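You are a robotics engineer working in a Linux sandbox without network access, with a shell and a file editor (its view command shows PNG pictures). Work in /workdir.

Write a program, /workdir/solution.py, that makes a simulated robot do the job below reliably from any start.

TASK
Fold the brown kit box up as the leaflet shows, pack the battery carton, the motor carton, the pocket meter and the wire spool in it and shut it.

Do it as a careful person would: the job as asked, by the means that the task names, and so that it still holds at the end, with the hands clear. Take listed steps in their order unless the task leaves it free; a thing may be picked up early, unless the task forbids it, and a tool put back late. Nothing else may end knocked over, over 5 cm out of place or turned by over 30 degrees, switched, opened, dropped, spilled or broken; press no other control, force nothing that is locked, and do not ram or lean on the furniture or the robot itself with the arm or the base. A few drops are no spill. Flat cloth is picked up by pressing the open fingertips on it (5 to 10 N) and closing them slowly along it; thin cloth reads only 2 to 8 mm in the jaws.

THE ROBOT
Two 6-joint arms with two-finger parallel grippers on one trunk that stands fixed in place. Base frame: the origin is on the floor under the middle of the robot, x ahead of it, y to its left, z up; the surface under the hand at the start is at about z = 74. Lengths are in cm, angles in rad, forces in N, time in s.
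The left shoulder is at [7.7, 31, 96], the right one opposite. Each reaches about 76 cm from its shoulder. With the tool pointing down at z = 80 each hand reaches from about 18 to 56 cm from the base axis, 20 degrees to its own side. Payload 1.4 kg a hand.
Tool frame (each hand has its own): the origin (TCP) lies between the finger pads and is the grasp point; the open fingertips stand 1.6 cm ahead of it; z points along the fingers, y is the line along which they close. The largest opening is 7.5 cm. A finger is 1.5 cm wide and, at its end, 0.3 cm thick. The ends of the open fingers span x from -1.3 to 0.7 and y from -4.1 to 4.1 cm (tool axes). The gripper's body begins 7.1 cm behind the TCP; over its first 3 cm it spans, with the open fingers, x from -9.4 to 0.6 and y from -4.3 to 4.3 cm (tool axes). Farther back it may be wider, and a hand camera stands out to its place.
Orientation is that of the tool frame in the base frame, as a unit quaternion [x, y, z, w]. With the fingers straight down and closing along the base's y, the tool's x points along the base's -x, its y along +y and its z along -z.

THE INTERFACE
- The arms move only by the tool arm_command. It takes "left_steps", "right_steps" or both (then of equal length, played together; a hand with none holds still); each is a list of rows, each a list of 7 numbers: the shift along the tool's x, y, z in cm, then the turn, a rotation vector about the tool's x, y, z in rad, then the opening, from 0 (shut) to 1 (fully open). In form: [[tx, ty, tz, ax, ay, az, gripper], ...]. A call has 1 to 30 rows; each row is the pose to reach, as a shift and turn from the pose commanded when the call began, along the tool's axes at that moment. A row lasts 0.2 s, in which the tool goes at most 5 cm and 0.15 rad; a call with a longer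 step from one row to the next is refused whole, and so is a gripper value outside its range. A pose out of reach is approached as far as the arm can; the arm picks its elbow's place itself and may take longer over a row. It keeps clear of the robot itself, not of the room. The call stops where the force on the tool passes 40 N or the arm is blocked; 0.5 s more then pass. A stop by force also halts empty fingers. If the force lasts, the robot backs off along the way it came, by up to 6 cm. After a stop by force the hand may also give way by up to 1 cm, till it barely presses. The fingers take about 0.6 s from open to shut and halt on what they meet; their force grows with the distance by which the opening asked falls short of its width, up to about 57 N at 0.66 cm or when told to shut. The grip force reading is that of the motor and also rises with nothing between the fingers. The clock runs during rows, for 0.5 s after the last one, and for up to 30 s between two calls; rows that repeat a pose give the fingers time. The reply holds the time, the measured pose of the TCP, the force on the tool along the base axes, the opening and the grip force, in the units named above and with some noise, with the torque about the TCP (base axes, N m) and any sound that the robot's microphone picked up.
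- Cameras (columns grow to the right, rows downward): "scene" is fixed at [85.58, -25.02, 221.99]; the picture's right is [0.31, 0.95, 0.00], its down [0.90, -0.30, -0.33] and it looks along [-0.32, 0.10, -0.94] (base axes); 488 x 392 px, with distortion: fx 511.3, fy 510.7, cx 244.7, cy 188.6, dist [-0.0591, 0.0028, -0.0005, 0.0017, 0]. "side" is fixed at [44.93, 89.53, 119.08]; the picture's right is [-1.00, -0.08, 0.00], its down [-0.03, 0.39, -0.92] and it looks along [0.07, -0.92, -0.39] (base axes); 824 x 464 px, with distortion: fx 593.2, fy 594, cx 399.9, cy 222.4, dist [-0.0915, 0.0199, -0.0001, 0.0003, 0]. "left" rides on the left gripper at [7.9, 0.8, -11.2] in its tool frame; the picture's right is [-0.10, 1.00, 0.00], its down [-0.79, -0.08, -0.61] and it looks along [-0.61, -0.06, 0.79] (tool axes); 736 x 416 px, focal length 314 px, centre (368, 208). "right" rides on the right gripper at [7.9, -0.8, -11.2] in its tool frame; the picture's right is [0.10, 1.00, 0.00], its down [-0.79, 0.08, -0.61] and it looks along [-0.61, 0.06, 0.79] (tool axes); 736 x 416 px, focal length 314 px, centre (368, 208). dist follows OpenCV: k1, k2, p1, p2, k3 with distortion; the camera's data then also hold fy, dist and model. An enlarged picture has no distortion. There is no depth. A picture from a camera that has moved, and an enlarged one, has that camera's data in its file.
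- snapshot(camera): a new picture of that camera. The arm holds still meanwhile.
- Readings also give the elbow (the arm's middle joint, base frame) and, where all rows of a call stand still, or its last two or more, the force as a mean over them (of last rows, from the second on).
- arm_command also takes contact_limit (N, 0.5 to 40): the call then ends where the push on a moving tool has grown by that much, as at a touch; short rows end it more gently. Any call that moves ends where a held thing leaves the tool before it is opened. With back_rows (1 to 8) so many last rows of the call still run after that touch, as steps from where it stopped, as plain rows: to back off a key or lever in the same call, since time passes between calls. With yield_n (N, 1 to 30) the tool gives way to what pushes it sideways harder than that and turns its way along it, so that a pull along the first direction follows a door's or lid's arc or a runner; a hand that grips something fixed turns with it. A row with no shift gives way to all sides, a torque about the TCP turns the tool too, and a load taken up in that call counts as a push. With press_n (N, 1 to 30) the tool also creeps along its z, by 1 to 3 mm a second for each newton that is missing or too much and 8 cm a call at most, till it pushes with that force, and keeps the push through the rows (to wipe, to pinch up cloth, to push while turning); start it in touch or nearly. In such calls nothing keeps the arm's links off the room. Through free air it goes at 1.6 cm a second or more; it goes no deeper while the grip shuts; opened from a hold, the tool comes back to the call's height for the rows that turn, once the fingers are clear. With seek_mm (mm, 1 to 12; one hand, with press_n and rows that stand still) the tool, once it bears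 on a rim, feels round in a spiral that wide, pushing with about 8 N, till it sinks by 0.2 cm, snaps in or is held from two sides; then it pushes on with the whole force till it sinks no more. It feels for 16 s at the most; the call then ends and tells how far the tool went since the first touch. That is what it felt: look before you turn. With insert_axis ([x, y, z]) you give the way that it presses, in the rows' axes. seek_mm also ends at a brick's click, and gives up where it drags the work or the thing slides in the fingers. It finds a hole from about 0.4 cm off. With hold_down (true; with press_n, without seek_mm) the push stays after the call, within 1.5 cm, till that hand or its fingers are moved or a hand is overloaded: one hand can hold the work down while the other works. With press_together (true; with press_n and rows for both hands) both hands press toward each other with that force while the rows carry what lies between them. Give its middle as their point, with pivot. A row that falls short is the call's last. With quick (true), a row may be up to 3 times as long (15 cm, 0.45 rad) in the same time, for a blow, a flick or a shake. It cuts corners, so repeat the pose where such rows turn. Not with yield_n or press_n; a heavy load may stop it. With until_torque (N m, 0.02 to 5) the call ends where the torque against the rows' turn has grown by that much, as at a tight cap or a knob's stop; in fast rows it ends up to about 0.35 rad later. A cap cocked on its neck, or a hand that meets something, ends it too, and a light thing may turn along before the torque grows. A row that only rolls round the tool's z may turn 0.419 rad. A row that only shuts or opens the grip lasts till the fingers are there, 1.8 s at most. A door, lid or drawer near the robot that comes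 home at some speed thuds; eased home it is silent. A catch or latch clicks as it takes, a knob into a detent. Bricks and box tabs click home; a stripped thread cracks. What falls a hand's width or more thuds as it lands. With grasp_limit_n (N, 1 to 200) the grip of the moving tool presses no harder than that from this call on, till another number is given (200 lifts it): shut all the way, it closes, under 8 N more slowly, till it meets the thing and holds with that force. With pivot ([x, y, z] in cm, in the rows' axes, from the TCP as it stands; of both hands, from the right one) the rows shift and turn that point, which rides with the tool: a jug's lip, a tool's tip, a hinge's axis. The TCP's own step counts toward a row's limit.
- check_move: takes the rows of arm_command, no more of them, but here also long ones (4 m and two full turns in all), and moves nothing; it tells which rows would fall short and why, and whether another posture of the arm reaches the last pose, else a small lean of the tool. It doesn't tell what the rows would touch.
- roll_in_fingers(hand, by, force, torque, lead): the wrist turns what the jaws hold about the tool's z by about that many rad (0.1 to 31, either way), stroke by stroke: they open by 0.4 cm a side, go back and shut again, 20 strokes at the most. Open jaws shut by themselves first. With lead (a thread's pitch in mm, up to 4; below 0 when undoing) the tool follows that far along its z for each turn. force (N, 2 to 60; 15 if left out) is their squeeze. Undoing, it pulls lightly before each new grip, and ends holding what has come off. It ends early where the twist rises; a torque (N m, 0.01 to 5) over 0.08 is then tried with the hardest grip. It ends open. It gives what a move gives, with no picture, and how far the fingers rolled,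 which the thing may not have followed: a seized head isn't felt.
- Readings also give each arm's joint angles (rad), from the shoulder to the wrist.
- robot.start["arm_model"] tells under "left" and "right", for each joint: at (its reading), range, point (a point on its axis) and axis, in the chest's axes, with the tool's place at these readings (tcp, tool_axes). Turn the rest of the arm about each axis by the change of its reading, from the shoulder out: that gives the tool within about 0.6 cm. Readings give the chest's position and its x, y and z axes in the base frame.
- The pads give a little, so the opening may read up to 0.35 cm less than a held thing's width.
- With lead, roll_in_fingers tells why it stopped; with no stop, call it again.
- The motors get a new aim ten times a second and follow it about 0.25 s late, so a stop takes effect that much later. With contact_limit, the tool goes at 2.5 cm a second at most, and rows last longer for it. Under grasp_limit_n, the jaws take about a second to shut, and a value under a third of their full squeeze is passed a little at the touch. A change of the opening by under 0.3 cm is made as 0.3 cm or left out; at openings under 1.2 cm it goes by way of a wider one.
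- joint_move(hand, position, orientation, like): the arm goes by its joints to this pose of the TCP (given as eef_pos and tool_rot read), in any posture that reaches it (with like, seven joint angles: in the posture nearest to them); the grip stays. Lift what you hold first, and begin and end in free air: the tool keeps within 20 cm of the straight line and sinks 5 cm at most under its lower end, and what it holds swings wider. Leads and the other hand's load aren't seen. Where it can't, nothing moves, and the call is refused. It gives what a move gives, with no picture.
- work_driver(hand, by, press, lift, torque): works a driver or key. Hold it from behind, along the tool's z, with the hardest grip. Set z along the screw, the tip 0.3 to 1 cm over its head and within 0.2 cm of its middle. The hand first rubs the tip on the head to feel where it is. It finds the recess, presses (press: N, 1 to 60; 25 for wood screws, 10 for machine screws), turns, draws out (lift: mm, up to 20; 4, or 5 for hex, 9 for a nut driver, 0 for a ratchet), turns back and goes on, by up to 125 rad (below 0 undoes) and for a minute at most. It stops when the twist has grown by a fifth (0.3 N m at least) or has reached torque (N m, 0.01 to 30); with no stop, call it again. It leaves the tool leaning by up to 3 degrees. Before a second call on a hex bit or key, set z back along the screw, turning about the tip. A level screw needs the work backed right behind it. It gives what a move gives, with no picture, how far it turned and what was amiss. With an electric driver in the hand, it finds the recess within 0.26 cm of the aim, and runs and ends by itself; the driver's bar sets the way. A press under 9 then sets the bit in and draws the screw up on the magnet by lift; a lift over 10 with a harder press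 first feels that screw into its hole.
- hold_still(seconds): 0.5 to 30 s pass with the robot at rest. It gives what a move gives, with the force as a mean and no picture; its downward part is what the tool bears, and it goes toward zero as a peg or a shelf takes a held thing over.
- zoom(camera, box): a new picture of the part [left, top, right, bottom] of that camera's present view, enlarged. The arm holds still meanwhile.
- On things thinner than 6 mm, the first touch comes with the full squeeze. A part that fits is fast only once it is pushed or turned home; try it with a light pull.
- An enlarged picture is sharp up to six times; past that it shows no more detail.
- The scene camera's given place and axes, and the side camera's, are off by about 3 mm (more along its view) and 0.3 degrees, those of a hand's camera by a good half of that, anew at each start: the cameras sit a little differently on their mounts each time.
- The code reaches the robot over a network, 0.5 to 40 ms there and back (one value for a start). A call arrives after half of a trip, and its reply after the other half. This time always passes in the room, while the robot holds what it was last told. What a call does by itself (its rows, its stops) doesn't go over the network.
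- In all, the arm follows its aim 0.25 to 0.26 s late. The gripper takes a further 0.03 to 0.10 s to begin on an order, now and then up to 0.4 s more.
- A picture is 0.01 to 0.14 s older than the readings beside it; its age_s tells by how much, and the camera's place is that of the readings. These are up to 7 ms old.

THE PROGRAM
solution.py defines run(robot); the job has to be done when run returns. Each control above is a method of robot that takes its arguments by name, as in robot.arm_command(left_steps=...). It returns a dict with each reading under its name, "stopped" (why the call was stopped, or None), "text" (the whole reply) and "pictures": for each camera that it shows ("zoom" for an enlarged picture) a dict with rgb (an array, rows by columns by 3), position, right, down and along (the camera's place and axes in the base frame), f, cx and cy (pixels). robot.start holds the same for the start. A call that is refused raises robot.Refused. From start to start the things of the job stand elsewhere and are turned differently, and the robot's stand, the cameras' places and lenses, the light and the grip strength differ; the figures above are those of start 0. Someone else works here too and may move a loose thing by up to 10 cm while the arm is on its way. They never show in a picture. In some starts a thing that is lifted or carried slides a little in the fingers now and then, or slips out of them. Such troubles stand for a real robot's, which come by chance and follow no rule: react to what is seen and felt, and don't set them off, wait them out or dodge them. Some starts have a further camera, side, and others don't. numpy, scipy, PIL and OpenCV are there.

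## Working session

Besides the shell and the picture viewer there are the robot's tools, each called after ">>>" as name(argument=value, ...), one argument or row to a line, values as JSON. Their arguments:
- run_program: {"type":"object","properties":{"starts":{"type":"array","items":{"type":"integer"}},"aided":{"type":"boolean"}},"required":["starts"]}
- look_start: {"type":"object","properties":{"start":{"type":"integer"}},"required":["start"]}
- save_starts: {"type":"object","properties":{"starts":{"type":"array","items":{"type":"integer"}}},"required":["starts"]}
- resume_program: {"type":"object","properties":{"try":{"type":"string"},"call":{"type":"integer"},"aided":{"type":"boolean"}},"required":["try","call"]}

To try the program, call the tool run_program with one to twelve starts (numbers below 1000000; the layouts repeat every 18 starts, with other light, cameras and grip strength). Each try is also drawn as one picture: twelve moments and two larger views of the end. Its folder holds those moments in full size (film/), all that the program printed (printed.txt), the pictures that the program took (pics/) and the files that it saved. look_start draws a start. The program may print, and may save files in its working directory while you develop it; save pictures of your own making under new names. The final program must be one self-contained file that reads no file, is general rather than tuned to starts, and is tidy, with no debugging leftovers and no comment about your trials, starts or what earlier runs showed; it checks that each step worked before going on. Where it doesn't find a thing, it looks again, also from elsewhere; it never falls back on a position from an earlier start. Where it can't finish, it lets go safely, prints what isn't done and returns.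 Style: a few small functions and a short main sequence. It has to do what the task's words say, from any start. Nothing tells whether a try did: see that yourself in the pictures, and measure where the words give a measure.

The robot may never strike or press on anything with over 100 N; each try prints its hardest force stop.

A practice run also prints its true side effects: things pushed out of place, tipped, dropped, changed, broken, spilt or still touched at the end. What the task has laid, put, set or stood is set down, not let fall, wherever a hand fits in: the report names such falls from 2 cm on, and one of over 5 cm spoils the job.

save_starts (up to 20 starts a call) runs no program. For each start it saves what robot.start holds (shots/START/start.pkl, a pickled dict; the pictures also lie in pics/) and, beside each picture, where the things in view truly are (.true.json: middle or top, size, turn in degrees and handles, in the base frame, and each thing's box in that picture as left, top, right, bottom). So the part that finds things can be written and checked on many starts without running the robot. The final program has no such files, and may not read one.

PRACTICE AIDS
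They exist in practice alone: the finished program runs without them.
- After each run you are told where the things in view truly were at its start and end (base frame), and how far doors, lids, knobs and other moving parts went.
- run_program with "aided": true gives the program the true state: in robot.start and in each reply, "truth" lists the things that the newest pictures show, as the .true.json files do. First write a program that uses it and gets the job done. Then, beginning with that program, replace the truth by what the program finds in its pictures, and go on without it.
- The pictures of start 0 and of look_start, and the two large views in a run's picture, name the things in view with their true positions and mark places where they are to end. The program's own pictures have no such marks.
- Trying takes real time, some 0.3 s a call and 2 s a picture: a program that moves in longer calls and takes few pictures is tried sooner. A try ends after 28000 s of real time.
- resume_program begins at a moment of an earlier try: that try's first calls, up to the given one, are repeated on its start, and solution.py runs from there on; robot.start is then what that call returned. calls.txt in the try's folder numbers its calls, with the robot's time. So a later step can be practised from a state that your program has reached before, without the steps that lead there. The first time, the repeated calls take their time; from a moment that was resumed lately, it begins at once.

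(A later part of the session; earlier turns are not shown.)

```bash
cd /workdir && cat src/f_lid.py src/g_main.py
```

```text
# ---------------------------------------------------------------- the back wall and the lid

CLAMP = Goal((0, 8.8, 0.9), DOWN)
HELD = CLAMP.but(F=-10 * Z, M=100 * X)


def back(angle):
    """The direction that rises from -y by that angle."""
    return up(180 - angle)


def on_lid(wall, lid, way, off=0):
    """The point `way` along the lid and `off` outside it, for these angles of the back wall and of the lid on it."""
    return (0, -9.15, 0.14) + 4.8 * back(wall) + way * back(wall + lid) + off * back(wall + lid - 90)


def clamp(bot, higher=0):
    """The left hand takes the tray by its doubled front wall."""
    bot.hop('left', CLAMP.by(0, 0, higher, gap=3.4), 6.5)
    if not 0.6 < bot.move('left', CLAMP.by(0, 0, higher), hold=3, grip=200) < 1.2:
        raise Trouble('the front wall is not in the jaws')


def unclamp(bot):
    bot.move('left', [CLAMP, CLAMP.but(gap=3), CLAMP.by(0, 0, 6, gap=3)])


def carry_tray(bot, x, y, yaw):
    """Set the clamped tray down at another place."""
    held = bot.goal('left').slack()
    bot.move('left', held.by(0, 0, 0.4))
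    bot.frame = bot.box = Frame(x, y, yaw)
    bot.move('left', [held.by(0, 0, 0.4), held, HELD.but(p=held.p)], speed=10, spin=29, hold=1)
    if bot.gap('left') < 0.6:
        raise Trouble('the tray slipped out of the jaws')


def push_lid(bot, goals):
    """The right hand pushes from behind while the left one bears the tray down and holds against it."""
    bot.move('right', goals, bot.goal('left').but(F=-14 * Z - goals[-1].F[1] * Y, M=140 * X), speed=8)


def raise_lid(bot):
    """Lift the tray to get a finger under the lid's end, then draw the lid and the back wall up past upright."""
    def behind(slope, push=1.5):
        wall, way = 0.63 * slope, np.interp(slope, (0, 50, 115), (18.7, 18.3, 19.8))
        point = on_lid(wall, slope - wall, way, 0.35 + 3.3 * sin(max(0, 49 - slope)))
        return Goal(point, rz(slope / 6 - 30) @ rx(58) @ DOWN, F=push * (back(slope + 90) + back(slope)))
    look(bot, LID)
    clamp(bot)
    under = Goal((0, -33, 0.4), rz(-30) @ rx(58) @ DOWN)
    bot.hop('right', under.by(0, -5, 0.7))
    bot.move('left', CLAMP.by(0, 0, 3.5, R=rx(-4) @ DOWN), speed=5, hold=1)
    bot.move('right', under, speed=6)
    bot.move('left', [CLAMP, HELD], speed=5)
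    for slopes in ((15, 25, 35, 45), (55, 65, 75, 85), (95, 105, 115)):
        push_lid(bot, [behind(slope) for slope in slopes])
    bot.wait(3)
    bot.move('right', [behind(slope, 0) for slope in range(105, 34, -14)] + [behind(35, 0).by(0, -5, 2)], HELD, speed=12)


def find_lid(bot, wings):
    return 39, 17


def jaws_along(point, z, x, gap, moment, away):
    """The fingertips `away` short of a point, with these axes of the tool."""
    return Goal(point - away * z, np.array([x, np.cross(z, x), z]).T, gap, M=moment)


def fold_wing(bot, sx):
    """Take a wing of the lid from the lid's end and twist it in, far past square."""
    wall, lid = find_lid(bot, [side for side in (1, -1) if side <= sx])
    along, inward, first = back(wall + lid), back(wall + lid + 90), 0 if sx > 0 else 20

    def wing(angle, gap=0, moment=0, away=0):
        out = sx * cos(angle) * X + sin(angle) * inward
        return jaws_along(on_lid(wall, lid, 13.5) + sx * 8.23 * X + 2.5 * out, -cos(15) * along - sin(15) * out,
                          sin(15) * along - cos(15) * out, gap, moment * np.cross(sx * X, inward), away)
    before = wing(first, 7, away=3.8)
    way_in = [before.by(*-5 * inward)] if sx > 0 else [wing(angle, 4, away=5.5).by(*inward) for angle in (80, 50)]
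    bot.move('right', way_in + [before, wing(first, 7)])
    if not 0.1 < bot.move('right', [wing(first, 1.5), wing(first)], hold=3, grip=200) < 0.6:
        raise Trouble('a wing is not in the jaws')
    for angles in ((30, 45, 60, 75, 90), (105, 120, 135, 152)):
        bot.move('right', [wing(angle, 0, 35) for angle in angles])
    bot.wait(3)
    if bot.move('right', [wing(135, 0, 25), wing(115, 0, 10), wing(95)]) < 0.1:
        raise Trouble('a wing slipped out of the jaws')
    bot.move('right', wing(92, 2.5), hold=2)
    bot.move('right', wing(92, 2.5, away=5.5))


def fold_wings(bot):
    carry_tray(bot, 40, 1, -28)
    fold_wing(bot, 1)
    carry_tray(bot, 41, 0, -12)
    fold_wing(bot, -1)


def fold_flap(bot):
    """Twist the lid's flap just past square: it springs back far enough to wedge the lid shut later."""
    carry_tray(bot, 41, 0, 0)
    wall, lid = find_lid(bot, [])

    def flap(angle, gap=0, moment=0, away=0):
        sag = min(angle / 10, 10) * (moment > 0)
        out = back(wall + lid - 2 * sag + angle)
        return jaws_along(on_lid(wall - sag, lid - sag, 17.35) + 1.3 * out, sin(30) * X - cos(30) * out,
                          -cos(30) * X - sin(30) * out, gap, -moment * X, away)
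    bot.move('right', [flap(0, 5, away=5).by(*3 * back(wall + lid + 90)), flap(0, 5, away=5), flap(0, 5)])
    if not 0.1 < bot.move('right', flap(0), hold=3, grip=200) < 0.6:
        raise Trouble('the flap is not in the jaws')
    for angles in ((10, 20, 30), (45, 60, 75), (90, 105, 120)):
        bot.move('right', [flap(angle, 0, 35) for angle in angles])
    bot.wait(3)
    if bot.move('right', [flap(100, 0, 20), flap(80, 0, 10), flap(65)]) < 0.1:
        raise Trouble('the flap slipped out of the jaws')
    bot.move('right', flap(60, 3), hold=2)
    bot.move('right', flap(60, 3, away=4.5))


# ---------------------------------------------------------------- packing and shutting

SLOTS = {'battery carton': (3.4, -3.2), 'motor carton': (-3.4, -3.4), 'pocket meter': (3.4, 3.4), 'wire spool': (-3.4, 3.4)}


def pack(bot):
    carry_tray(bot, 39, 5, 0)
    unclamp(bot)
    for name, slot in SLOTS.items():
        look(bot, TRAY)
        move_item(bot, name, [bot.box.shifted(*slot)], 20, 6.3)


def over_hinge(lid, press, brace):
    """The right hand's open jaws: one fingertip braces the upright back wall, the other presses on the lid."""
    foot = np.array([0, -9.29, 4])
    span, F = on_lid(90, lid, 6.3, 0.2) - foot, press * back(180 + lid)
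    return Goal(foot - X, rx(bearing(span[2], span[1])) @ DOWN, length(span), F + brace * Y, np.cross(span, F),
                (0.1, -length(span) / 2, 1.8))


def bring_lid_over(bot):
    """Push the back wall upright and the lid over the tray, which the left hand keeps from sliding away."""
    def behind(wall, push):
        return Goal(on_lid(wall, 0, -0.95, 0.14) - X, rx(np.interp(wall, (40, 90), (65, 76))) @ DOWN, 0,
                    push * back(wall + 90), point=(0.1, 0, 1.8))

    def stop(lean, gap, push):
        return Goal((0, 9.3, 3), rx(-lean) @ DOWN, gap, -push * Y, point=(0.1, gap / 2, 1.8))
    look(bot, TRAY)
    clamp(bot, 2.1)
    carry_tray(bot, 41, 0, -12)
    bot.hop('right', behind(37, 0).by(0, -20, 1))
    bot.move('right', behind(37, 0).by(0, -2, 0))
    push_lid(bot, [behind(wall, wall / 12) for wall in (37, 50, 63, 76, 90)])
    push_lid(bot, [over_hinge(15, 0, 7), over_hinge(24, 2, 5)])
    bot.move('left', [stop(0, 0.9, 5), stop(0, 3.3, 5), stop(60, 3.3, 5)], speed=4)
    bot.move('right', [over_hinge(lid, 3, 3) for lid in (32, 40, 48, 56, 62)], stop(60, 3.3, 5), speed=4, spin=17, hold=1)
    bot.move('left', [stop(60, 3.3, 0).by(0, 1, 0), stop(60, 2, 0).by(0, 5, 1.5)], over_hinge(62, 3, 1), speed=5)


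def tuck_flap(bot):
    """A fingertip of the left hand bends the flap in and goes down with it till its edge is behind the front wall."""
    def on_flap(lid, flap, push, off=0.14):
        point = on_lid(90, lid, 17.35) + 2.3 * up(90 - lid - flap) + off * up(180 - lid - flap)
        return Goal(point, rx(-40) @ DOWN, 0, -push * up(10), point=(0.1, -0.3, 1.8))
    bot.move('right', over_hinge(71, 4, 1), spin=17, hold=1)
    bot.move('left', on_flap(71, 68, 0).by(0, 3, 0))
    bot.move('left', on_flap(71, 68, 1), speed=3)
    bot.move('left', [on_flap(71, 80, 4), on_flap(71, 95, 7)], over_hinge(71, 9, 2), speed=2, hold=1)
    bot.move('left', on_flap(72, 110, 9), over_hinge(72, 12, 3), speed=2, hold=1)
    bot.move('left', on_flap(79, 106, 9), over_hinge(79, 14, 3), speed=2, spin=10, hold=1)
    bot.move('left', [on_flap(79, 106, 0).by(0, 1, 0), on_flap(79, 106, 0).by(0, 4, 1)], over_hinge(82, 10, 1), speed=3)
    bot.move('right', over_hinge(89, 12, 2), spin=10, hold=1)


def press_lid(bot):
    top = Goal((0, 8.2, 5.1), rx(-10) @ DOWN, 1.6)
    bot.hop('left', top.by(0, 0, 2), 8)
    bot.move('left', [top, top.but(F=-12 * Z)], speed=4, hold=3)
    bot.wait(5)
    bot.move('right', over_hinge(88, 0, 0).by(0, -6, 6), [top, top.by(0, 5, 6)])
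    bot.wait(3)


def shut(bot):
    bring_lid_over(bot)
    tuck_flap(bot)
    press_lid(bot)
STEPS = [calibrate, choose_workplace, clear_table, fold_far_side, fold_near_side, fold_ears, fold_front, lock_front, raise_lid, fold_wings, fold_flap, pack, shut]
```

```bash
cd /workdir && cat src/e_fold.py
```

```text
# ---------------------------------------------------------------- making room

def choose_workplace(bot):
    """Where the box is folded: where both hands reach, as far out as what stands behind it allows."""
    find_items(bot, SIZES)
    room = bare_table(bot)
    swept = np.array([(x, y, 0) for y in range(-36, 21, 2) for x in np.arange(10, 14.1 if y < -14 else 18.1)])
    for x in range(39, 34, -1):
        bot.workplace = Frame(x, -8, 0)
        points = bot.workplace.world(swept)
        blank = (abs(bot.box.local(points)[:, :2] - (0, -8)) < (15.5, 29.5)).all(1)
        if (room(points)[~blank] > 0.3).all():
            break


def in_the_way(bot, item, shelf):
    """Does the item lie where the folding needs room, across the shelf places, or too far off for an upright grip?"""
    x, y, _ = bot.workplace.local(item.corners()).T
    if any(length(place.origin - item.frame.origin) < 1.5 for place in shelf) and y.min() > 34:
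        return False
    return (((abs(x) < 19) & (y < 34)).any() or any(item.distance(place.origin) < 4 for place in shelf)
            or not plan_move(bot, item, [bot.workplace.shifted(0, 8)], 20, 7))


def clear_table(bot):
    """Line up what is in the way to the left of the workplace, the nearest thing first."""
    find_items(bot, SIZES)
    shelf = [Frame(x, bot.workplace.y + 38, 0) for x in (55, 48, 41, 34)]
    for _ in range(10):
        bot.frame = TABLE
        todo = [item for item in bot.items.values() if in_the_way(bot, item, shelf)]
        if not todo:
            return
        for item in sorted(todo, key=lambda item: length(item.frame.origin - bot.arms['left'].points[0])):
            others = [other for other in bot.items.values() if other is not item]
            free = [place for place in shelf if all(other.distance(place.origin) > 3.6 for other in others)]
            if plan_move(bot, item, free, 50, 3):
                move_item(bot, item.name, free)
                break
        else:
            break
        find_items(bot, SIZES)
    raise Trouble('the table could not be cleared')


def look(bot, edges):
    bot.park()
    return find_box(bot, edges)


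def bring_within_reach(bot):
    """Slide the blank toward the workplace, with two fingertips on its floor, till its far side can be folded."""
    for _ in range(8):
        box = look(bot, FLAT)
        beyond = box.world([(x, y, 0) for x in (16, 18) for y in range(-14, 7, 2)])
        shift = box.local(bot.workplace.origin)
        if far_side(bot) and (length(shift) < 1.5 or (bare_table(bot)(beyond) > 0.3).all()):
            return
        shift *= min(1.15, 10 / length(shift))
        start = Goal((-3, -5, 0.3), DOWN, OPEN)
        pull = 3 * shift / length(shift) - 8 * Z
        bot.hop('right', start.by(0, 0, 1), 6)
        bot.move('right', [start.but(F=-8 * Z), start.but(F=pull), start.by(*shift, F=pull)], speed=4, hold=1)
        bot.move('right', start.but(p=(*bot.where('right')[:2], 0.3), F=-2 * Z))
    raise Trouble('the blank could not be slid within reach')


# ---------------------------------------------------------------- the side walls

LEANING = {'left': rx(-33) @ rz(-90) @ DOWN, 'right': rx(33) @ rz(90) @ DOWN}      # closing along x


@dataclass
class Astride:
    """The right hand astride a side wall: one fingertip on the crease, the other under the wall's edge."""
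    sx: int             # 1 for the far wall, -1 for the near one
    y: float
    yaw: float
    lean: float         # along the crease, for each degree of rolling

    def __call__(self, roll, span, press, moment=0, gap=None, inset=0, tilt=None):
        tilt = 5 + self.lean * max(0, roll - 10) if tilt is None else tilt
        axis, upright = -self.sx * Y, rz(self.yaw) @ DOWN
        return Goal((self.sx * (8.85 - inset), self.y, 0.28), turn(axis, roll) @ upright @ ry(-tilt),
                    span if gap is None else gap, press * (np.clip(roll / 200, 0, 0.15) * X - Z), moment * axis,
                    (0.4, -self.sx * upright[0, 1] * span / 2, 1.8))


def far_side(bot):
    """A way to take the far side wall where the blank lies, or None."""
    for jaws in (Astride(1, y, yaw, 0.1) for y in (-4, -6) for yaw in (90, -90)):
        if bot.reaches('right', jaws(-3, 7, 0, inset=1.3), jaws(0, 3, 0).by(0, 0, 6), jaws(45, 4, 0), margin=0.1):
            return jaws
    return None


def pinch_side(bot, jaws, roll, grip):
    """Pinch a side wall that lies about flat between its crease and its edge, and roll it up."""
    h, width = 'right', 4.5
    bot.move(h, jaws(-2, 7, 0, inset=1.3).by(0, 0, 0.8))
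    bot.move(h, [jaws(-2, 7, 2, -7, inset=1.3), jaws(-2, 7, 16, -56, inset=1.3)], speed=4)
    bot.move(h, [jaws(-2.5, span, 16, -8 * span, inset=span / 2 - 2.2) for span in np.linspace(6.6, 4.6, 6)], hold=1, grip=30)
    bot.move(h, [jaws(-2.5, width, 26, -35), jaws(-2.5, width, 26, -25, 3.5)], hold=3, grip=grip)
    span = bot.move(h, [jaws(9, width, 26, 18, 3.5), jaws(20, width, 24, 28, 3.5)], spin=14)
    if span > 4 and roll > 20:
        span = bot.move(h, jaws(roll, width, 20, 40, 3.5), spin=23)
    if span > 4:
        bot.wait(3)
    bot.move(h, [jaws(roll, span, 10), jaws(roll, 5.4, 8), jaws(0, 5.4, 8)])
    return span > 4


def raise_side(bot, jaws):
    """Card springs back, so a side wall comes up stroke by stroke, till the jaws shut on it upright."""
    h = 'right'
    bot.hop(h, jaws(8, 7, 0, inset=1.3).by(0, 0, 1.5), 7)
    for roll, grips in ((20, (12, 15, 10)), (35, (17, 14))):
        if not any(pinch_side(bot, jaws, roll, grip) for grip in grips):
            raise Trouble('a side wall keeps slipping out of the jaws')
    for _ in range(4):
        span = bot.move(h, [jaws(0, 5.4, 22), jaws(0, 4, 22, 0, 0)], hold=6, grip=20)
        if span < 2.9:
            break
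        span = bot.move(h, [jaws(25, span, 18, 20, 0), jaws(45, span, 14, 25, 0)], spin=23)
        bot.wait(3)
        bot.move(h, [jaws(45, span, 10), jaws(45, 5.4, 8), jaws(0, 5.4, 8)])
    tilt = 5 + 25 * jaws.lean
    bot.move(h, [jaws(0, span, 10, 0, span + 1), jaws(0, span + 1, 10, tilt=tilt)])
    if not 0.1 < bot.move(h, [jaws(0, span + 1, 16, tilt=tilt), jaws(0, 0.3, 16, 30, 0, tilt=tilt)], hold=3, grip=200) < 0.6:
        raise Trouble('a side wall did not come up')
    bot.move(h, jaws(35, 0.3, 12, 50, 0, tilt=tilt), spin=23)
    bot.wait(3)
    bot.move(h, jaws(0, 0.3, 8, 15, 0, tilt=tilt))


def leave_side(bot, jaws):
    here = bot.goal('right').slack(gap=1.5)
    bot.move('right', [here, here.by(0, 0, 0.5), jaws(5, 3, 0, tilt=15 + 13 * jaws.lean).by(0, 0, 5.5)])


def fold_far_side(bot):
    """Fold the far side up and, holding it, set the blank square at the workplace."""
    bring_within_reach(bot)
    jaws = far_side(bot)
    raise_side(bot, jaws)
    held = jaws(-12, 0.3, 0, 0, 0).by(0, 0, 0.3)
    bot.move('right', held)
    bot.frame = bot.box = bot.workplace
    bot.move('right', held, speed=8, spin=15)
    bot.settle('right')
    bot.move('right', held.by(0, 0, -0.3))
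    leave_side(bot, jaws)


def fold_near_side(bot):
    """Fold the near side up, then over onto the floor, so that it springs back to upright."""
    look(bot, ENDS)
    jaws = Astride(-1, 6, 90, 0.85)
    raise_side(bot, jaws)
    leave_side(bot, jaws)
    look(bot, ENDS)

    def over(angle, share=1.0, gap=1.6):
        angles, c, s = (90, 110, 130, 140, 148, 157), -cos(angle), sin(angle)
        x = min(4.8 * c + 0.14 * s - 1.6, (2.9 * c - 0.14) / s)
        z = 2.9 if angle < 128 else min(2.9, (x * s + 0.14) / c)
        F = np.interp(angle, angles, (1.5, 3.5, 5, 7, 7, 7)) * X - np.interp(angle, angles, (0, 0.5, 2, 10, 17, 23)) * Z
        return Goal((x - 7.85, -3.5, z + 0.14), LEANING['right'], gap, share * F, point=(0.3, 0, 1.8))
    hold = Goal((3.5, 4, 0.3), rx(-40) @ rz(-90) @ DOWN, 3.75, point=(0.4, 0, 1.8))
    bot.hop('right', over(90, 0, 4).by(-1.3, 0, 0), 6.5)
    bot.hop('left', hold.by(0, 0, 1))
    bot.move('left', [hold.but(F=-2 * Z), hold.but(F=-16 * Z)], speed=4)
    for angles in ((90, 100, 110, 120, 130), (140,), (148,), (157,)):
        bot.move('right', [over(angle) for angle in angles], speed=4)
    bot.wait(4)
    bot.move('right', [over(140, 0.5, 2), over(120, 0.3, 3), over(95, 0, 3), over(95, 0, 3).by(0, 0, 3.5)], speed=5)
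    bot.move('left', [hold, hold.by(0, 3, 8)])


# ---------------------------------------------------------------- the ears

def fold_ear(bot, sx, sy):
    """One hand holds the side wall while the other sweeps its ear round, well past square."""
    hand, top = ('left', 138) if sy > 0 else ('right', 150)
    holder = opposite(hand)
    hold = Goal((sx * 8.7, -sy * 4.5, 0.3), ry(sx * 3) @ LEANING[holder], 4.5, point=(0.4, 0, 1.8))

    def sweep(angle, off=0.7, force=2):
        ear, back = np.array([-sx * sin(angle), sy * cos(angle), 0]), np.array([sx * cos(angle), sy * sin(angle), 0])
        return Goal((sx * 8.8, sy * 8.8, 2.4) + 4.2 * ear + off * back, LEANING[hand], 0, -force * back)
    bot.hop(holder, hold.by(sx * 0.6, 0, 0.6), 6.5)
    if not 0.1 < bot.move(holder, [hold.but(gap=0), hold.but(gap=0, F=-10 * Z)], speed=3, hold=2, grip=200) < 0.6:
        raise Trouble('a side wall is not in the jaws')
    bot.hop(hand, sweep(-30, 2, 0), 6.5)
    bot.move(hand, [sweep(angle) for angle in np.linspace(-27, top, 19)], speed=6)
    bot.wait(3)
    bot.move(hand, [sweep(angle, 1, 0) for angle in np.linspace(top - 20, 72, 4)] + [sweep(68, 1.2, 0).by(0, 0, 4.5)], speed=8)
    bot.move(holder, [hold, hold.by(sx * 0.5, 0, 6)])


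def fold_ears(bot):
    for sy in (-1, 1):
        for sx in (1, -1):
            look(bot, ENDS)
            fold_ear(bot, sx, sy)


# ---------------------------------------------------------------- the front wall

FRONT_HINGE = np.array([0, 9.15, 0.14])


def up(angle):
    """The direction that rises from y by that angle."""
    return np.array([0, cos(angle), sin(angle)])


def on_front(wall, top, inner, way, off=0.14):
    """The point `way` along the inner wall, for these angles of the wall and of the two strips beyond it."""
    return FRONT_HINGE + 4.82 * up(wall) + 0.69 * up(wall + top) + way * up(wall + inner) + off * up(wall + inner - 90)


def front_jaws(tip, rise, gap, F=0 * X, moment=0):
    """The left hand at the front wall, with its outer fingertip at `tip` and its fingers rising outward."""
    return Goal(tip + X, rx(rise - 90) @ DOWN, gap, F, moment * X, (0.1, gap / 2, 1.8))


def get_under_front(bot):
    """Lift the blank by its near wall and slide the left hand's fingers under its front end."""
    wall = Goal((-8.75, 2, 2.3), ry(-3) @ LEANING['right'], 3, point=(0.2, 0, 1.8))
    under = front_jaws(np.array([0, 17.6, 0.3]), 32, 0)
    bot.hop('left', under.by(0, 5, 0.8))
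    bot.hop('right', wall, 7)
    if not 0.1 < bot.move('right', wall.but(gap=0), hold=3, grip=25) < 0.6:
        raise Trouble('the near wall is not in the jaws')
    bot.move('right', wall.by(0, 0, 2.8, gap=0), speed=5, hold=1)
    bot.move('left', [under.by(0, 3, 0.3), under.but(F=-Z)], speed=5)
    bot.move('right', wall.by(0, 0, 0.7, gap=0), speed=4)
    bot.move('right', wall.by(0, 0, 0.7), hold=1)


def hold_far_side(bot):
    """One finger of the right hand holds the floor down, the other keeps the far wall upright."""
    R = ry(-2) @ rx(43) @ rz(90) @ DOWN

    def hold(gap, press):
        return Goal((3.7, 0, 0.3), R, gap, -press * Z, point=(0.4, -np.sign(R[0, 1]) * gap / 2, 1.8))
    bot.hop('right', hold(OPEN, 0).by(0, 0, 1))
    bot.move('right', [hold(OPEN, 2), hold(OPEN, 18)], speed=4)
    bot.move('right', [hold(gap, 18) for gap in (7, 6.5, 6, 5.5, 5.1)], hold=2, grip=200)
    return hold(5.1, 18)


def roll_front_over(bot, hold):
    """Raise the front wall with the lower finger, then bend the inner wall over the ears with the upper one."""
    def raising(angle):
        gap, inner = np.interp(angle, (20, 70), (0, 4.4)), np.interp(angle, (0, 15), (0, 10))
        F = np.interp(angle, (0, 10), (1, 4)) * up(angle + inner + 90)
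        return front_jaws(on_front(angle, inner / 2, inner, 3, 0.2) - gap * up(122), 32, gap, F, np.cross(gap * up(122), F)[0])

    def bending(inner):
        lead, tip = on_front(90, min(inner - 10, 95), inner, 3.3), np.array([0, 9.33, 4.3])
        tip[2] = min(tip[2], lead[2])
        rise = bearing(*(lead - tip)[:0:-1]) % 360 - 90
        F, z = 9 * up(inner + 180), 4.3 if rise < 89 else 4.8
        back = max(0, (36 - np.cross(lead - FRONT_HINGE, F)[0]) / (z - 0.14))
        return front_jaws(tip, rise, length(lead - tip), F - back * Y, np.cross(lead - tip, F)[0] + back * (z - tip[2]))

    def lowering(z, gap, press, moment):
        return front_jaws(np.array([0, 9.4, z]), 90, gap, -press * Z - 2 * Y, moment + press * gap / 2)
    stages = [[raising(angle + more) for more in (-20, -10, 0)] for angle in (30, 60, 90)]
    stages += [[bending(inner - 10), bending(inner)] for inner in range(35, 136, 20)]
    stages += [[lowering(2, 3.6, 12, 12)], [lowering(1, 3.9, 18, 12)] + [lowering(0.3, 3.9, 18, 12)] * 3,
               [lowering(0.3, 3, 6, 8), lowering(0.4, 2.3, 2, 4)]]
    for goals in stages:
        bot.move('left', goals, hold.but(F=hold.F - goals[-1].F[1] / 2 * Y), speed=4, spin=23)
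    shut = lowering(0.45, 1, 0, 0).but(gap=0)
    thickness = bot.move('left', shut, hold=4, grip=200)
    bot.move('left', shut.but(F=-2 * Y - 2 * Z), hold=6, grip=10)
    bot.move('left', Goal((1, 8.5, 1), DOWN, 3.75), grip=200)
    bot.move('left', [Goal((1, 8.5, 8), DOWN, 3.75), Goal((1, 13.5, 8), DOWN, 3.75)], hold.slack(gap=6))
    if not 0.6 < thickness < 1.3:
        raise Trouble('the inner wall did not fold down')


def lock_front(bot):
    """Press on the front wall's top till its tabs click into the floor."""
    look(bot, LID)
    top = Goal((0, 8.6, 5.1), rz(-90) @ DOWN)
    bot.hop('left', top.by(0, 0, 1), 7)
    for press in (10, 20, 27):
        bot.move('left', top.but(F=-press * Z), speed=3, hold=2)
    bot.move('left', [top, top.by(0, 0, 2)])
    if 'click' not in bot.heard:
        raise Trouble('the tabs did not click')


def fold_front(bot):
    look(bot, ENDS)
    get_under_front(bot)
    roll_front_over(bot, hold_far_side(bot))
```

```bash
cd /workdir && cat src/b_see.py src/c_cal.py
```

```text
# ---------------------------------------------------------------- cameras

def project(camera, points):
    d = np.asarray(points) - camera['position']
    depth = np.maximum(d @ camera['along'], 1e-3)
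    x, y = d @ camera['right'] / depth, d @ camera['down'] / depth
    if 'dist' in camera:
        k1, k2, p1, p2, k3 = camera['dist']
        r2 = np.minimum(x * x + y * y, 2)
        k = 1 + k1 * r2 + k2 * r2 ** 2 + k3 * r2 ** 3
        x, y = x * k + 2 * p1 * x * y + p2 * (r2 + 2 * x * x), y * k + p1 * (r2 + 2 * y * y) + 2 * p2 * x * y
    return np.stack([camera['cx'] + camera['f'] * x, camera['cy'] + camera.get('fy', camera['f']) * y], -1)


def moved_camera(camera, R, shift):
    return {**camera, 'position': R @ camera['position'] + shift, **{k: R @ camera[k] for k in ('right', 'down', 'along')}}


def hand_camera(arm, q, picture):
    """The picture, with its camera where it truly was."""
    (p0, R0), (p, R), mount = arm.nominal(q)[:2], arm.actual(q)[:2], arm.errors[3]
    Q = R @ turn(mount[:3], 0.2) @ R0.T
    return moved_camera(picture, Q, p + R @ (R0.T @ (picture['position'] - p0) + 0.2 * mount[3:]) - Q @ picture['position'])


def sample(image, pixels):
    """The image's values at the pixels, NaN outside it."""
    flat = pixels.astype(np.float32).reshape(-1, pixels.shape[-2], 2)
    values = cv2.remap(image, flat, None, cv2.INTER_LINEAR, borderValue=(np.nan,) * 4)
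    return values.reshape(pixels.shape[:-1] + image.shape[2:])


def table_grid(centre, radius, step, z=0):
    ticks = np.arange(-round(radius / step), round(radius / step) + 1) * step
    x, y = np.meshgrid(centre[0] + ticks, centre[1] + ticks)
    return np.stack([x, y, 0 * x + TABLE_Z + z], -1)


def smoothed(picture):
    return cv2.GaussianBlur(picture['rgb'].astype(np.float32), (0, 0), 0.8)


# ---------------------------------------------------------------- finding the card by its outline

HALF_BLANK = [(3.02, 19.27), (3.2, 19.58), (6.33, 19.58), (6.5, 19.27), (8.08, 19.27), (8.38, 14.08), (8.77, 14.08),
              (8.96, 14.82), (12.23, 14.82), (13.24, 12.88), (13.24, 8.92), (13.44, 8.92), (13.44, -8.92),
              (13.24, -8.92), (13.24, -12.38), (12.23, -14.35), (8.96, -14.35), (8.27, -14.04), (8.27, -14.62),
              (8.9, -14.75), (10.0, -15.4), (10.75, -16.3), (12.2, -18.98), (12.2, -29.06), (8.27, -30.58),
              (8.27, -31.3), (7.67, -31.3), (6.54, -35.25)]
BLANK = np.array(HALF_BLANK + [(-x, y) for x, y in HALF_BLANK[::-1]])


def outline(corners, height, keep=lambda x, y: True):
    """Rows of (point, direction, outward normal) along a clockwise outline."""
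    rows = []
    for a, b in zip(corners, np.roll(corners, -1, 0)):
        d = (b - a) / length(b - a)
        if length(b - a) > 1.2:
            rows += [((*a + t * d, height), (*d, 0), (-d[1], d[0], 0))
                     for t in np.arange(0.4, length(b - a) - 0.3, 0.4) if keep(*a + t * d)]
    return np.array(rows)


FLAT = outline(BLANK, 0.28, lambda x, y: not (7.5 < abs(x) < 9.5 and 13.5 < abs(y) < 15.5))
ENDS = outline(BLANK, 0.28, lambda x, y: y < -15 or y > 15.5)
LID = outline(BLANK, 0.28, lambda x, y: y < -15)
TRAY = outline(np.array([(-8.79, 9.29), (8.79, 9.29), (8.79, -8.9), (-8.79, -8.9)]), 5.0, lambda x, y: y > -8)


def placed(edges, frame, camera):
    """The outline in the base frame; of a face that is turned to the camera, it is the foot that shows."""
    edges = edges @ frame.R.T
    edges[:, 0] += frame.origin
    facing = ((camera['position'] - edges[:, 0]) * edges[:, 2]).sum(1) > 0
    edges[facing, 0, 2] = TABLE_Z
    return edges


def brownness(picture):
    rgb = smoothed(picture)
    return np.where(rgb[..., 0] > 35, (rgb[..., 0] - rgb[..., 2]) / (rgb[..., 0] + rgb[..., 2] + 20), np.nan)


def search_outline(picture, edges, guess, radius, yaws):
    """The frame, to about 0.5 cm, at which the outline best follows the picture's brown edges."""
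    step, reach = 0.5, 76
    grid = table_grid(guess.origin, radius + reach * step, step)
    brown = sample(brownness(picture), project(picture, grid))
    slope = np.nan_to_num(np.stack(np.gradient(brown)[::-1], -1))
    slope = cv2.GaussianBlur(slope / np.maximum(1, length(slope) / 0.06)[..., None], (0, 0), 1.3)
    best = -np.inf, guess
    for yaw in guess.yaw + yaws:
        points, _, normals = placed(edges, Frame(guess.x, guess.y, yaw), picture).transpose(1, 0, 2)
        rays = points - picture['position']
        cells = ((points + rays * (TABLE_Z - points[:, 2:]) / rays[:, 2:] - guess.origin) / step).round().astype(int)
        pattern = np.zeros((2 * reach + 1, 2 * reach + 1, 2), np.float32)
        np.add.at(pattern, (cells[:, 1] + reach, cells[:, 0] + reach), -normals[:, :2])
        _, score, _, (i, j) = cv2.minMaxLoc(cv2.matchTemplate(slope, pattern, cv2.TM_CCORR))
        if score > best[0]:
            best = score, Frame(*grid[j + reach, i + reach, :2], yaw)
    return best[1]


def find_edges(brown, camera, edges, span):
    """Pixels within `span` of the outline where brown ends, the normals there, and which were found."""
    points, along, outward = edges.transpose(1, 0, 2)
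    pixels = project(camera, points)
    normals = (project(camera, points + 0.05 * along) - pixels)[:, ::-1] * (1, -1)
    normals *= np.sign(((project(camera, points + 0.05 * outward) - pixels) * normals).sum(1))[:, None]
    normals /= length(normals)[:, None] + 1e-12
    ticks = np.arange(-span - 4, span + 4.1, 0.5)
    profile = sample(brown, pixels[:, None] + ticks[:, None] * normals[:, None])
    drop = np.nan_to_num(profile[:, 4:-12] - profile[:, 12:-4])
    row, near = np.arange(len(pixels))[:, None], drop.argmax(1)[:, None] + np.arange(4, 13)
    weight = np.nan_to_num(profile[row, near - 1] - profile[row, near + 1]).clip(0) ** 2
    offset = (weight * ticks[near]).sum(1) / (weight.sum(1) + 1e-9)
    return pixels + offset[:, None] * normals, normals, drop.max(1) > 0.08


def fit_outline(picture, model, size, spans):
    """Fit `model`, which maps `size` numbers of about unit spread to a camera and an outline.

    Returns the numbers, the share of the outline that was seen, and the (points, pixels, normals) of it.
    """
    brown, x = brownness(picture), np.zeros(size)
    for span in spans:
        pixels, normals, found = find_edges(brown, *model(x), span)

        def misses(x):
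            camera, edges = model(x)
            return np.r_[((project(camera, edges[:, 0]) - pixels) * normals).sum(1)[found], x * span / 10]
        x = least_squares(misses, x, loss='cauchy', f_scale=span / 5, x_scale=1.0, diff_step=None).x
    found[found] = abs(misses(x)[:-size]) < 1.2
    return x, found.mean(), (model(x)[1][found, 0], pixels[found], normals[found])


def fit_frame(picture, edges, guess, radius=14, yaws=np.arange(-30, 31, 2)):
    """The frame of the outline in a picture, and the share of the outline that was seen."""
    rough = search_outline(picture, edges, guess, radius, yaws)
    x, share, _ = fit_outline(picture, lambda x: (picture, placed(edges, rough.shifted(*x), picture)), 3, (8, 4, 3))
    return rough.shifted(*x), share


def find_box(bot, edges):
    """Look for the box from above, and if that fails with either hand; it becomes the present frame."""
    middle = edges[:, 0].mean(0)
    for source in ('scene', 'wide', 'right', 'left'):
        if source == 'scene':
            picture = bot.scene_picture(bot.box.world(middle), length(edges[:, 0] - middle).max() + 3)
        elif source == 'wide':
            bot.park()
            picture = bot.scene_picture(bot.box.world(middle), 45)
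        else:
            picture = look_down(bot, source, bot.box.world(middle), 30)
            bot.park(source)
        frame, share = fit_frame(picture, edges, bot.box)
        if share > 0.45:
            bot.frame = bot.box = frame
            return frame
    raise Trouble('the box is not to be seen')


def look_down(bot, hand, spot, distance):
    """A picture of a spot on the table, from as steeply above as the hand's camera gets."""
    arm, frame, bot.frame = bot.arms[hand], bot.frame, TABLE
    heading = bearing(*(spot - arm.points[0])[1::-1])
    for lean in (10, 0, -10, -20, -30):
        R = rz(heading) @ ry(lean) @ DOWN
        goal = Goal(spot - TABLE.origin - R @ (np.array([-0.4, 0, 0.92]) * distance), R, OPEN, point=(7.9, 0, -11.2))
        if bot.reaches(hand, goal):
            break
    bot.rise(hand, 8)
    bot.swing(hand, goal.about(np.array(TIP)), 5)
    bot.frame = frame
    return bot.hand_picture(hand)


# ---------------------------------------------------------------- calibration against the flat blank

def camera_model(picture, frame, degrees, cm):
    """For fit_outline: the blank lies still and the camera turns and shifts."""
    edges = placed(FLAT, frame, picture)

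    def model(x):
        R = turn(x[:3], degrees)
        return moved_camera(picture, R, picture['position'] - R @ picture['position'] + x[3:] * cm), edges
    return model


def find_blank(bot):
    """Find the flat blank, wherever it lies, and correct the scene camera's pose by its known size."""
    bot.box, _ = fit_frame(bot.scene_picture(TABLE.world((42, -15, 0)), 60), FLAT, Frame(42, -10, 0), 32, np.arange(-60, 61, 2))
    find_box(bot, FLAT)
    bot.scene_error = np.eye(3), np.zeros(3)
    picture = bot.scene_picture(bot.box.world((0, -8, 0)), 31)
    x, _, _ = fit_outline(picture, camera_model(picture, bot.box, 0.1, 0.2), 6, (4, 3))
    R = turn(x[:3], 0.1)
    bot.scene_error = R, picture['position'] - R @ picture['position'] + x[3:] * 0.2


def in_free_air(hull, far):
    """Clear of the table and what lies on it, of the robot's front, and of what stands beyond x = far."""
    x, height = hull[:, 0], hull[:, 2] - TABLE_Z
    return height.min() > 6 and ((x > 21) | (height > 20)).all() and (x < far + 0.4 * height).all()


def viewpoints(bot, hand, count):
    """Varied poses over the working area from which the hand's camera sees much of the blank."""
    arm, random, start = bot.arms[hand], np.random.default_rng(1), bot.robot.start
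    points = bot.box.world(FLAT[:, 0])
    far, side = max(points[:, 0].max(), 47), 1 if hand == 'left' else -1
    height, width = start['pictures'][hand]['rgb'].shape[:2]
    for _ in range(6000):
        R = turn([*random.uniform(-0.8, 0.8, 2), 0]) @ rz(random.uniform(-110, 110) - 30 * side) @ DOWN
        goal = Goal(random.uniform((26, side * 12 - 26, TABLE_Z + 7), (50, side * 12 + 20, TABLE_Z + 18)), R, OPEN)
        Q = R @ arm.tool.T
        camera = moved_camera(start['pictures'][hand], Q, goal.p - R @ TIP - Q @ arm.tcp)
        pixels = project(camera, points)
        seen = (pixels > 10).all(1) & (pixels < (width - 10, 0.7 * height)).all(1)
        seen &= length(points - camera['position']) < 2.2 * (camera['position'][2] - TABLE_Z)
        q = arm.posture(goal, 0.12) if seen.mean() > 0.45 else None
        if q is not None and all(in_free_air(arm.hull(s), far) for s in np.linspace(arm.q, q, 8)[1:]):
            yield goal.by(0, 0, -TABLE_Z)
            count -= 1
            if not count:
                return


def fit_arm(arm, views):
    def misses(errors):
        arm.errors = errors.reshape(4, 6)
        each = [((project(hand_camera(arm, q, picture), points) - pixels) * normals).sum(1)
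                for q, picture, (points, pixels, normals) in views]
        return np.concatenate([*each, errors * np.repeat((0.4, 1.2, 1.0, 1.2), 6)])
    arm.errors = least_squares(misses, arm.errors.ravel(), loss='soft_l1', f_scale=1.5, ftol=1e-4).x.reshape(4, 6)


def calibrate_arm(bot, hand):
    """The motors' readings are degrees off: learn where the hand truly is from its camera's views of the blank."""
    arm, views, bot.frame = bot.arms[hand], [], TABLE
    for goal in viewpoints(bot, hand, 16):
        bot.swing(hand, goal)
        bot.wait(0.5)
        q, raw = bot.joints(hand), bot.robot.snapshot(camera=hand)['pictures'][hand]
        picture = hand_camera(arm, q, raw)
        if len(views) < 3:
            seen = search_outline(picture, FLAT, bot.box, 7, np.arange(-12, 13, 2))
            R = bot.box.R @ seen.R.T
            picture = moved_camera(picture, R, bot.box.origin - R @ seen.origin)
        _, share, edges = fit_outline(picture, camera_model(picture, bot.box, 3, 1.5), 6, (16, 8, 4, 3))
        if share > 0.3:
            views.append((q, raw, edges))
            if len(views) in (1, 2, 3, 5, 8):
                fit_arm(arm, views)
    bot.park(hand)
    if len(views) < 8:
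        raise Trouble(f'the {hand} camera does not see the blank')
    fit_arm(arm, views)


def calibrate(bot):
    """Park both hands, find the blank and calibrate each arm; again if the blank was moved meanwhile."""
    for hand, arm in bot.arms.items():
        place = TABLE.world(PARK[hand]) - DOWN @ TIP
        bot.reading = bot.robot.joint_move(hand=hand, position=place.tolist(), orientation=[0, 1, 0, 0])
        arm.goal = Goal(place, DOWN, OPEN, point=(0, 0, 0))
        arm.q = arm.sent = arm.solve(arm.goal, bot.joints(hand))
    find_blank(bot)
    for hand in bot.arms:
        for _ in range(3):
            before = bot.box
            try:
                calibrate_arm(bot, hand)
            except Trouble:
                bot.park(hand)
            else:
                if find_box(bot, FLAT).near(before, 0.15, 0.3):
                    break
            find_box(bot, FLAT)
        else:
            raise Trouble(f'the {hand} arm could not be calibrated')
```

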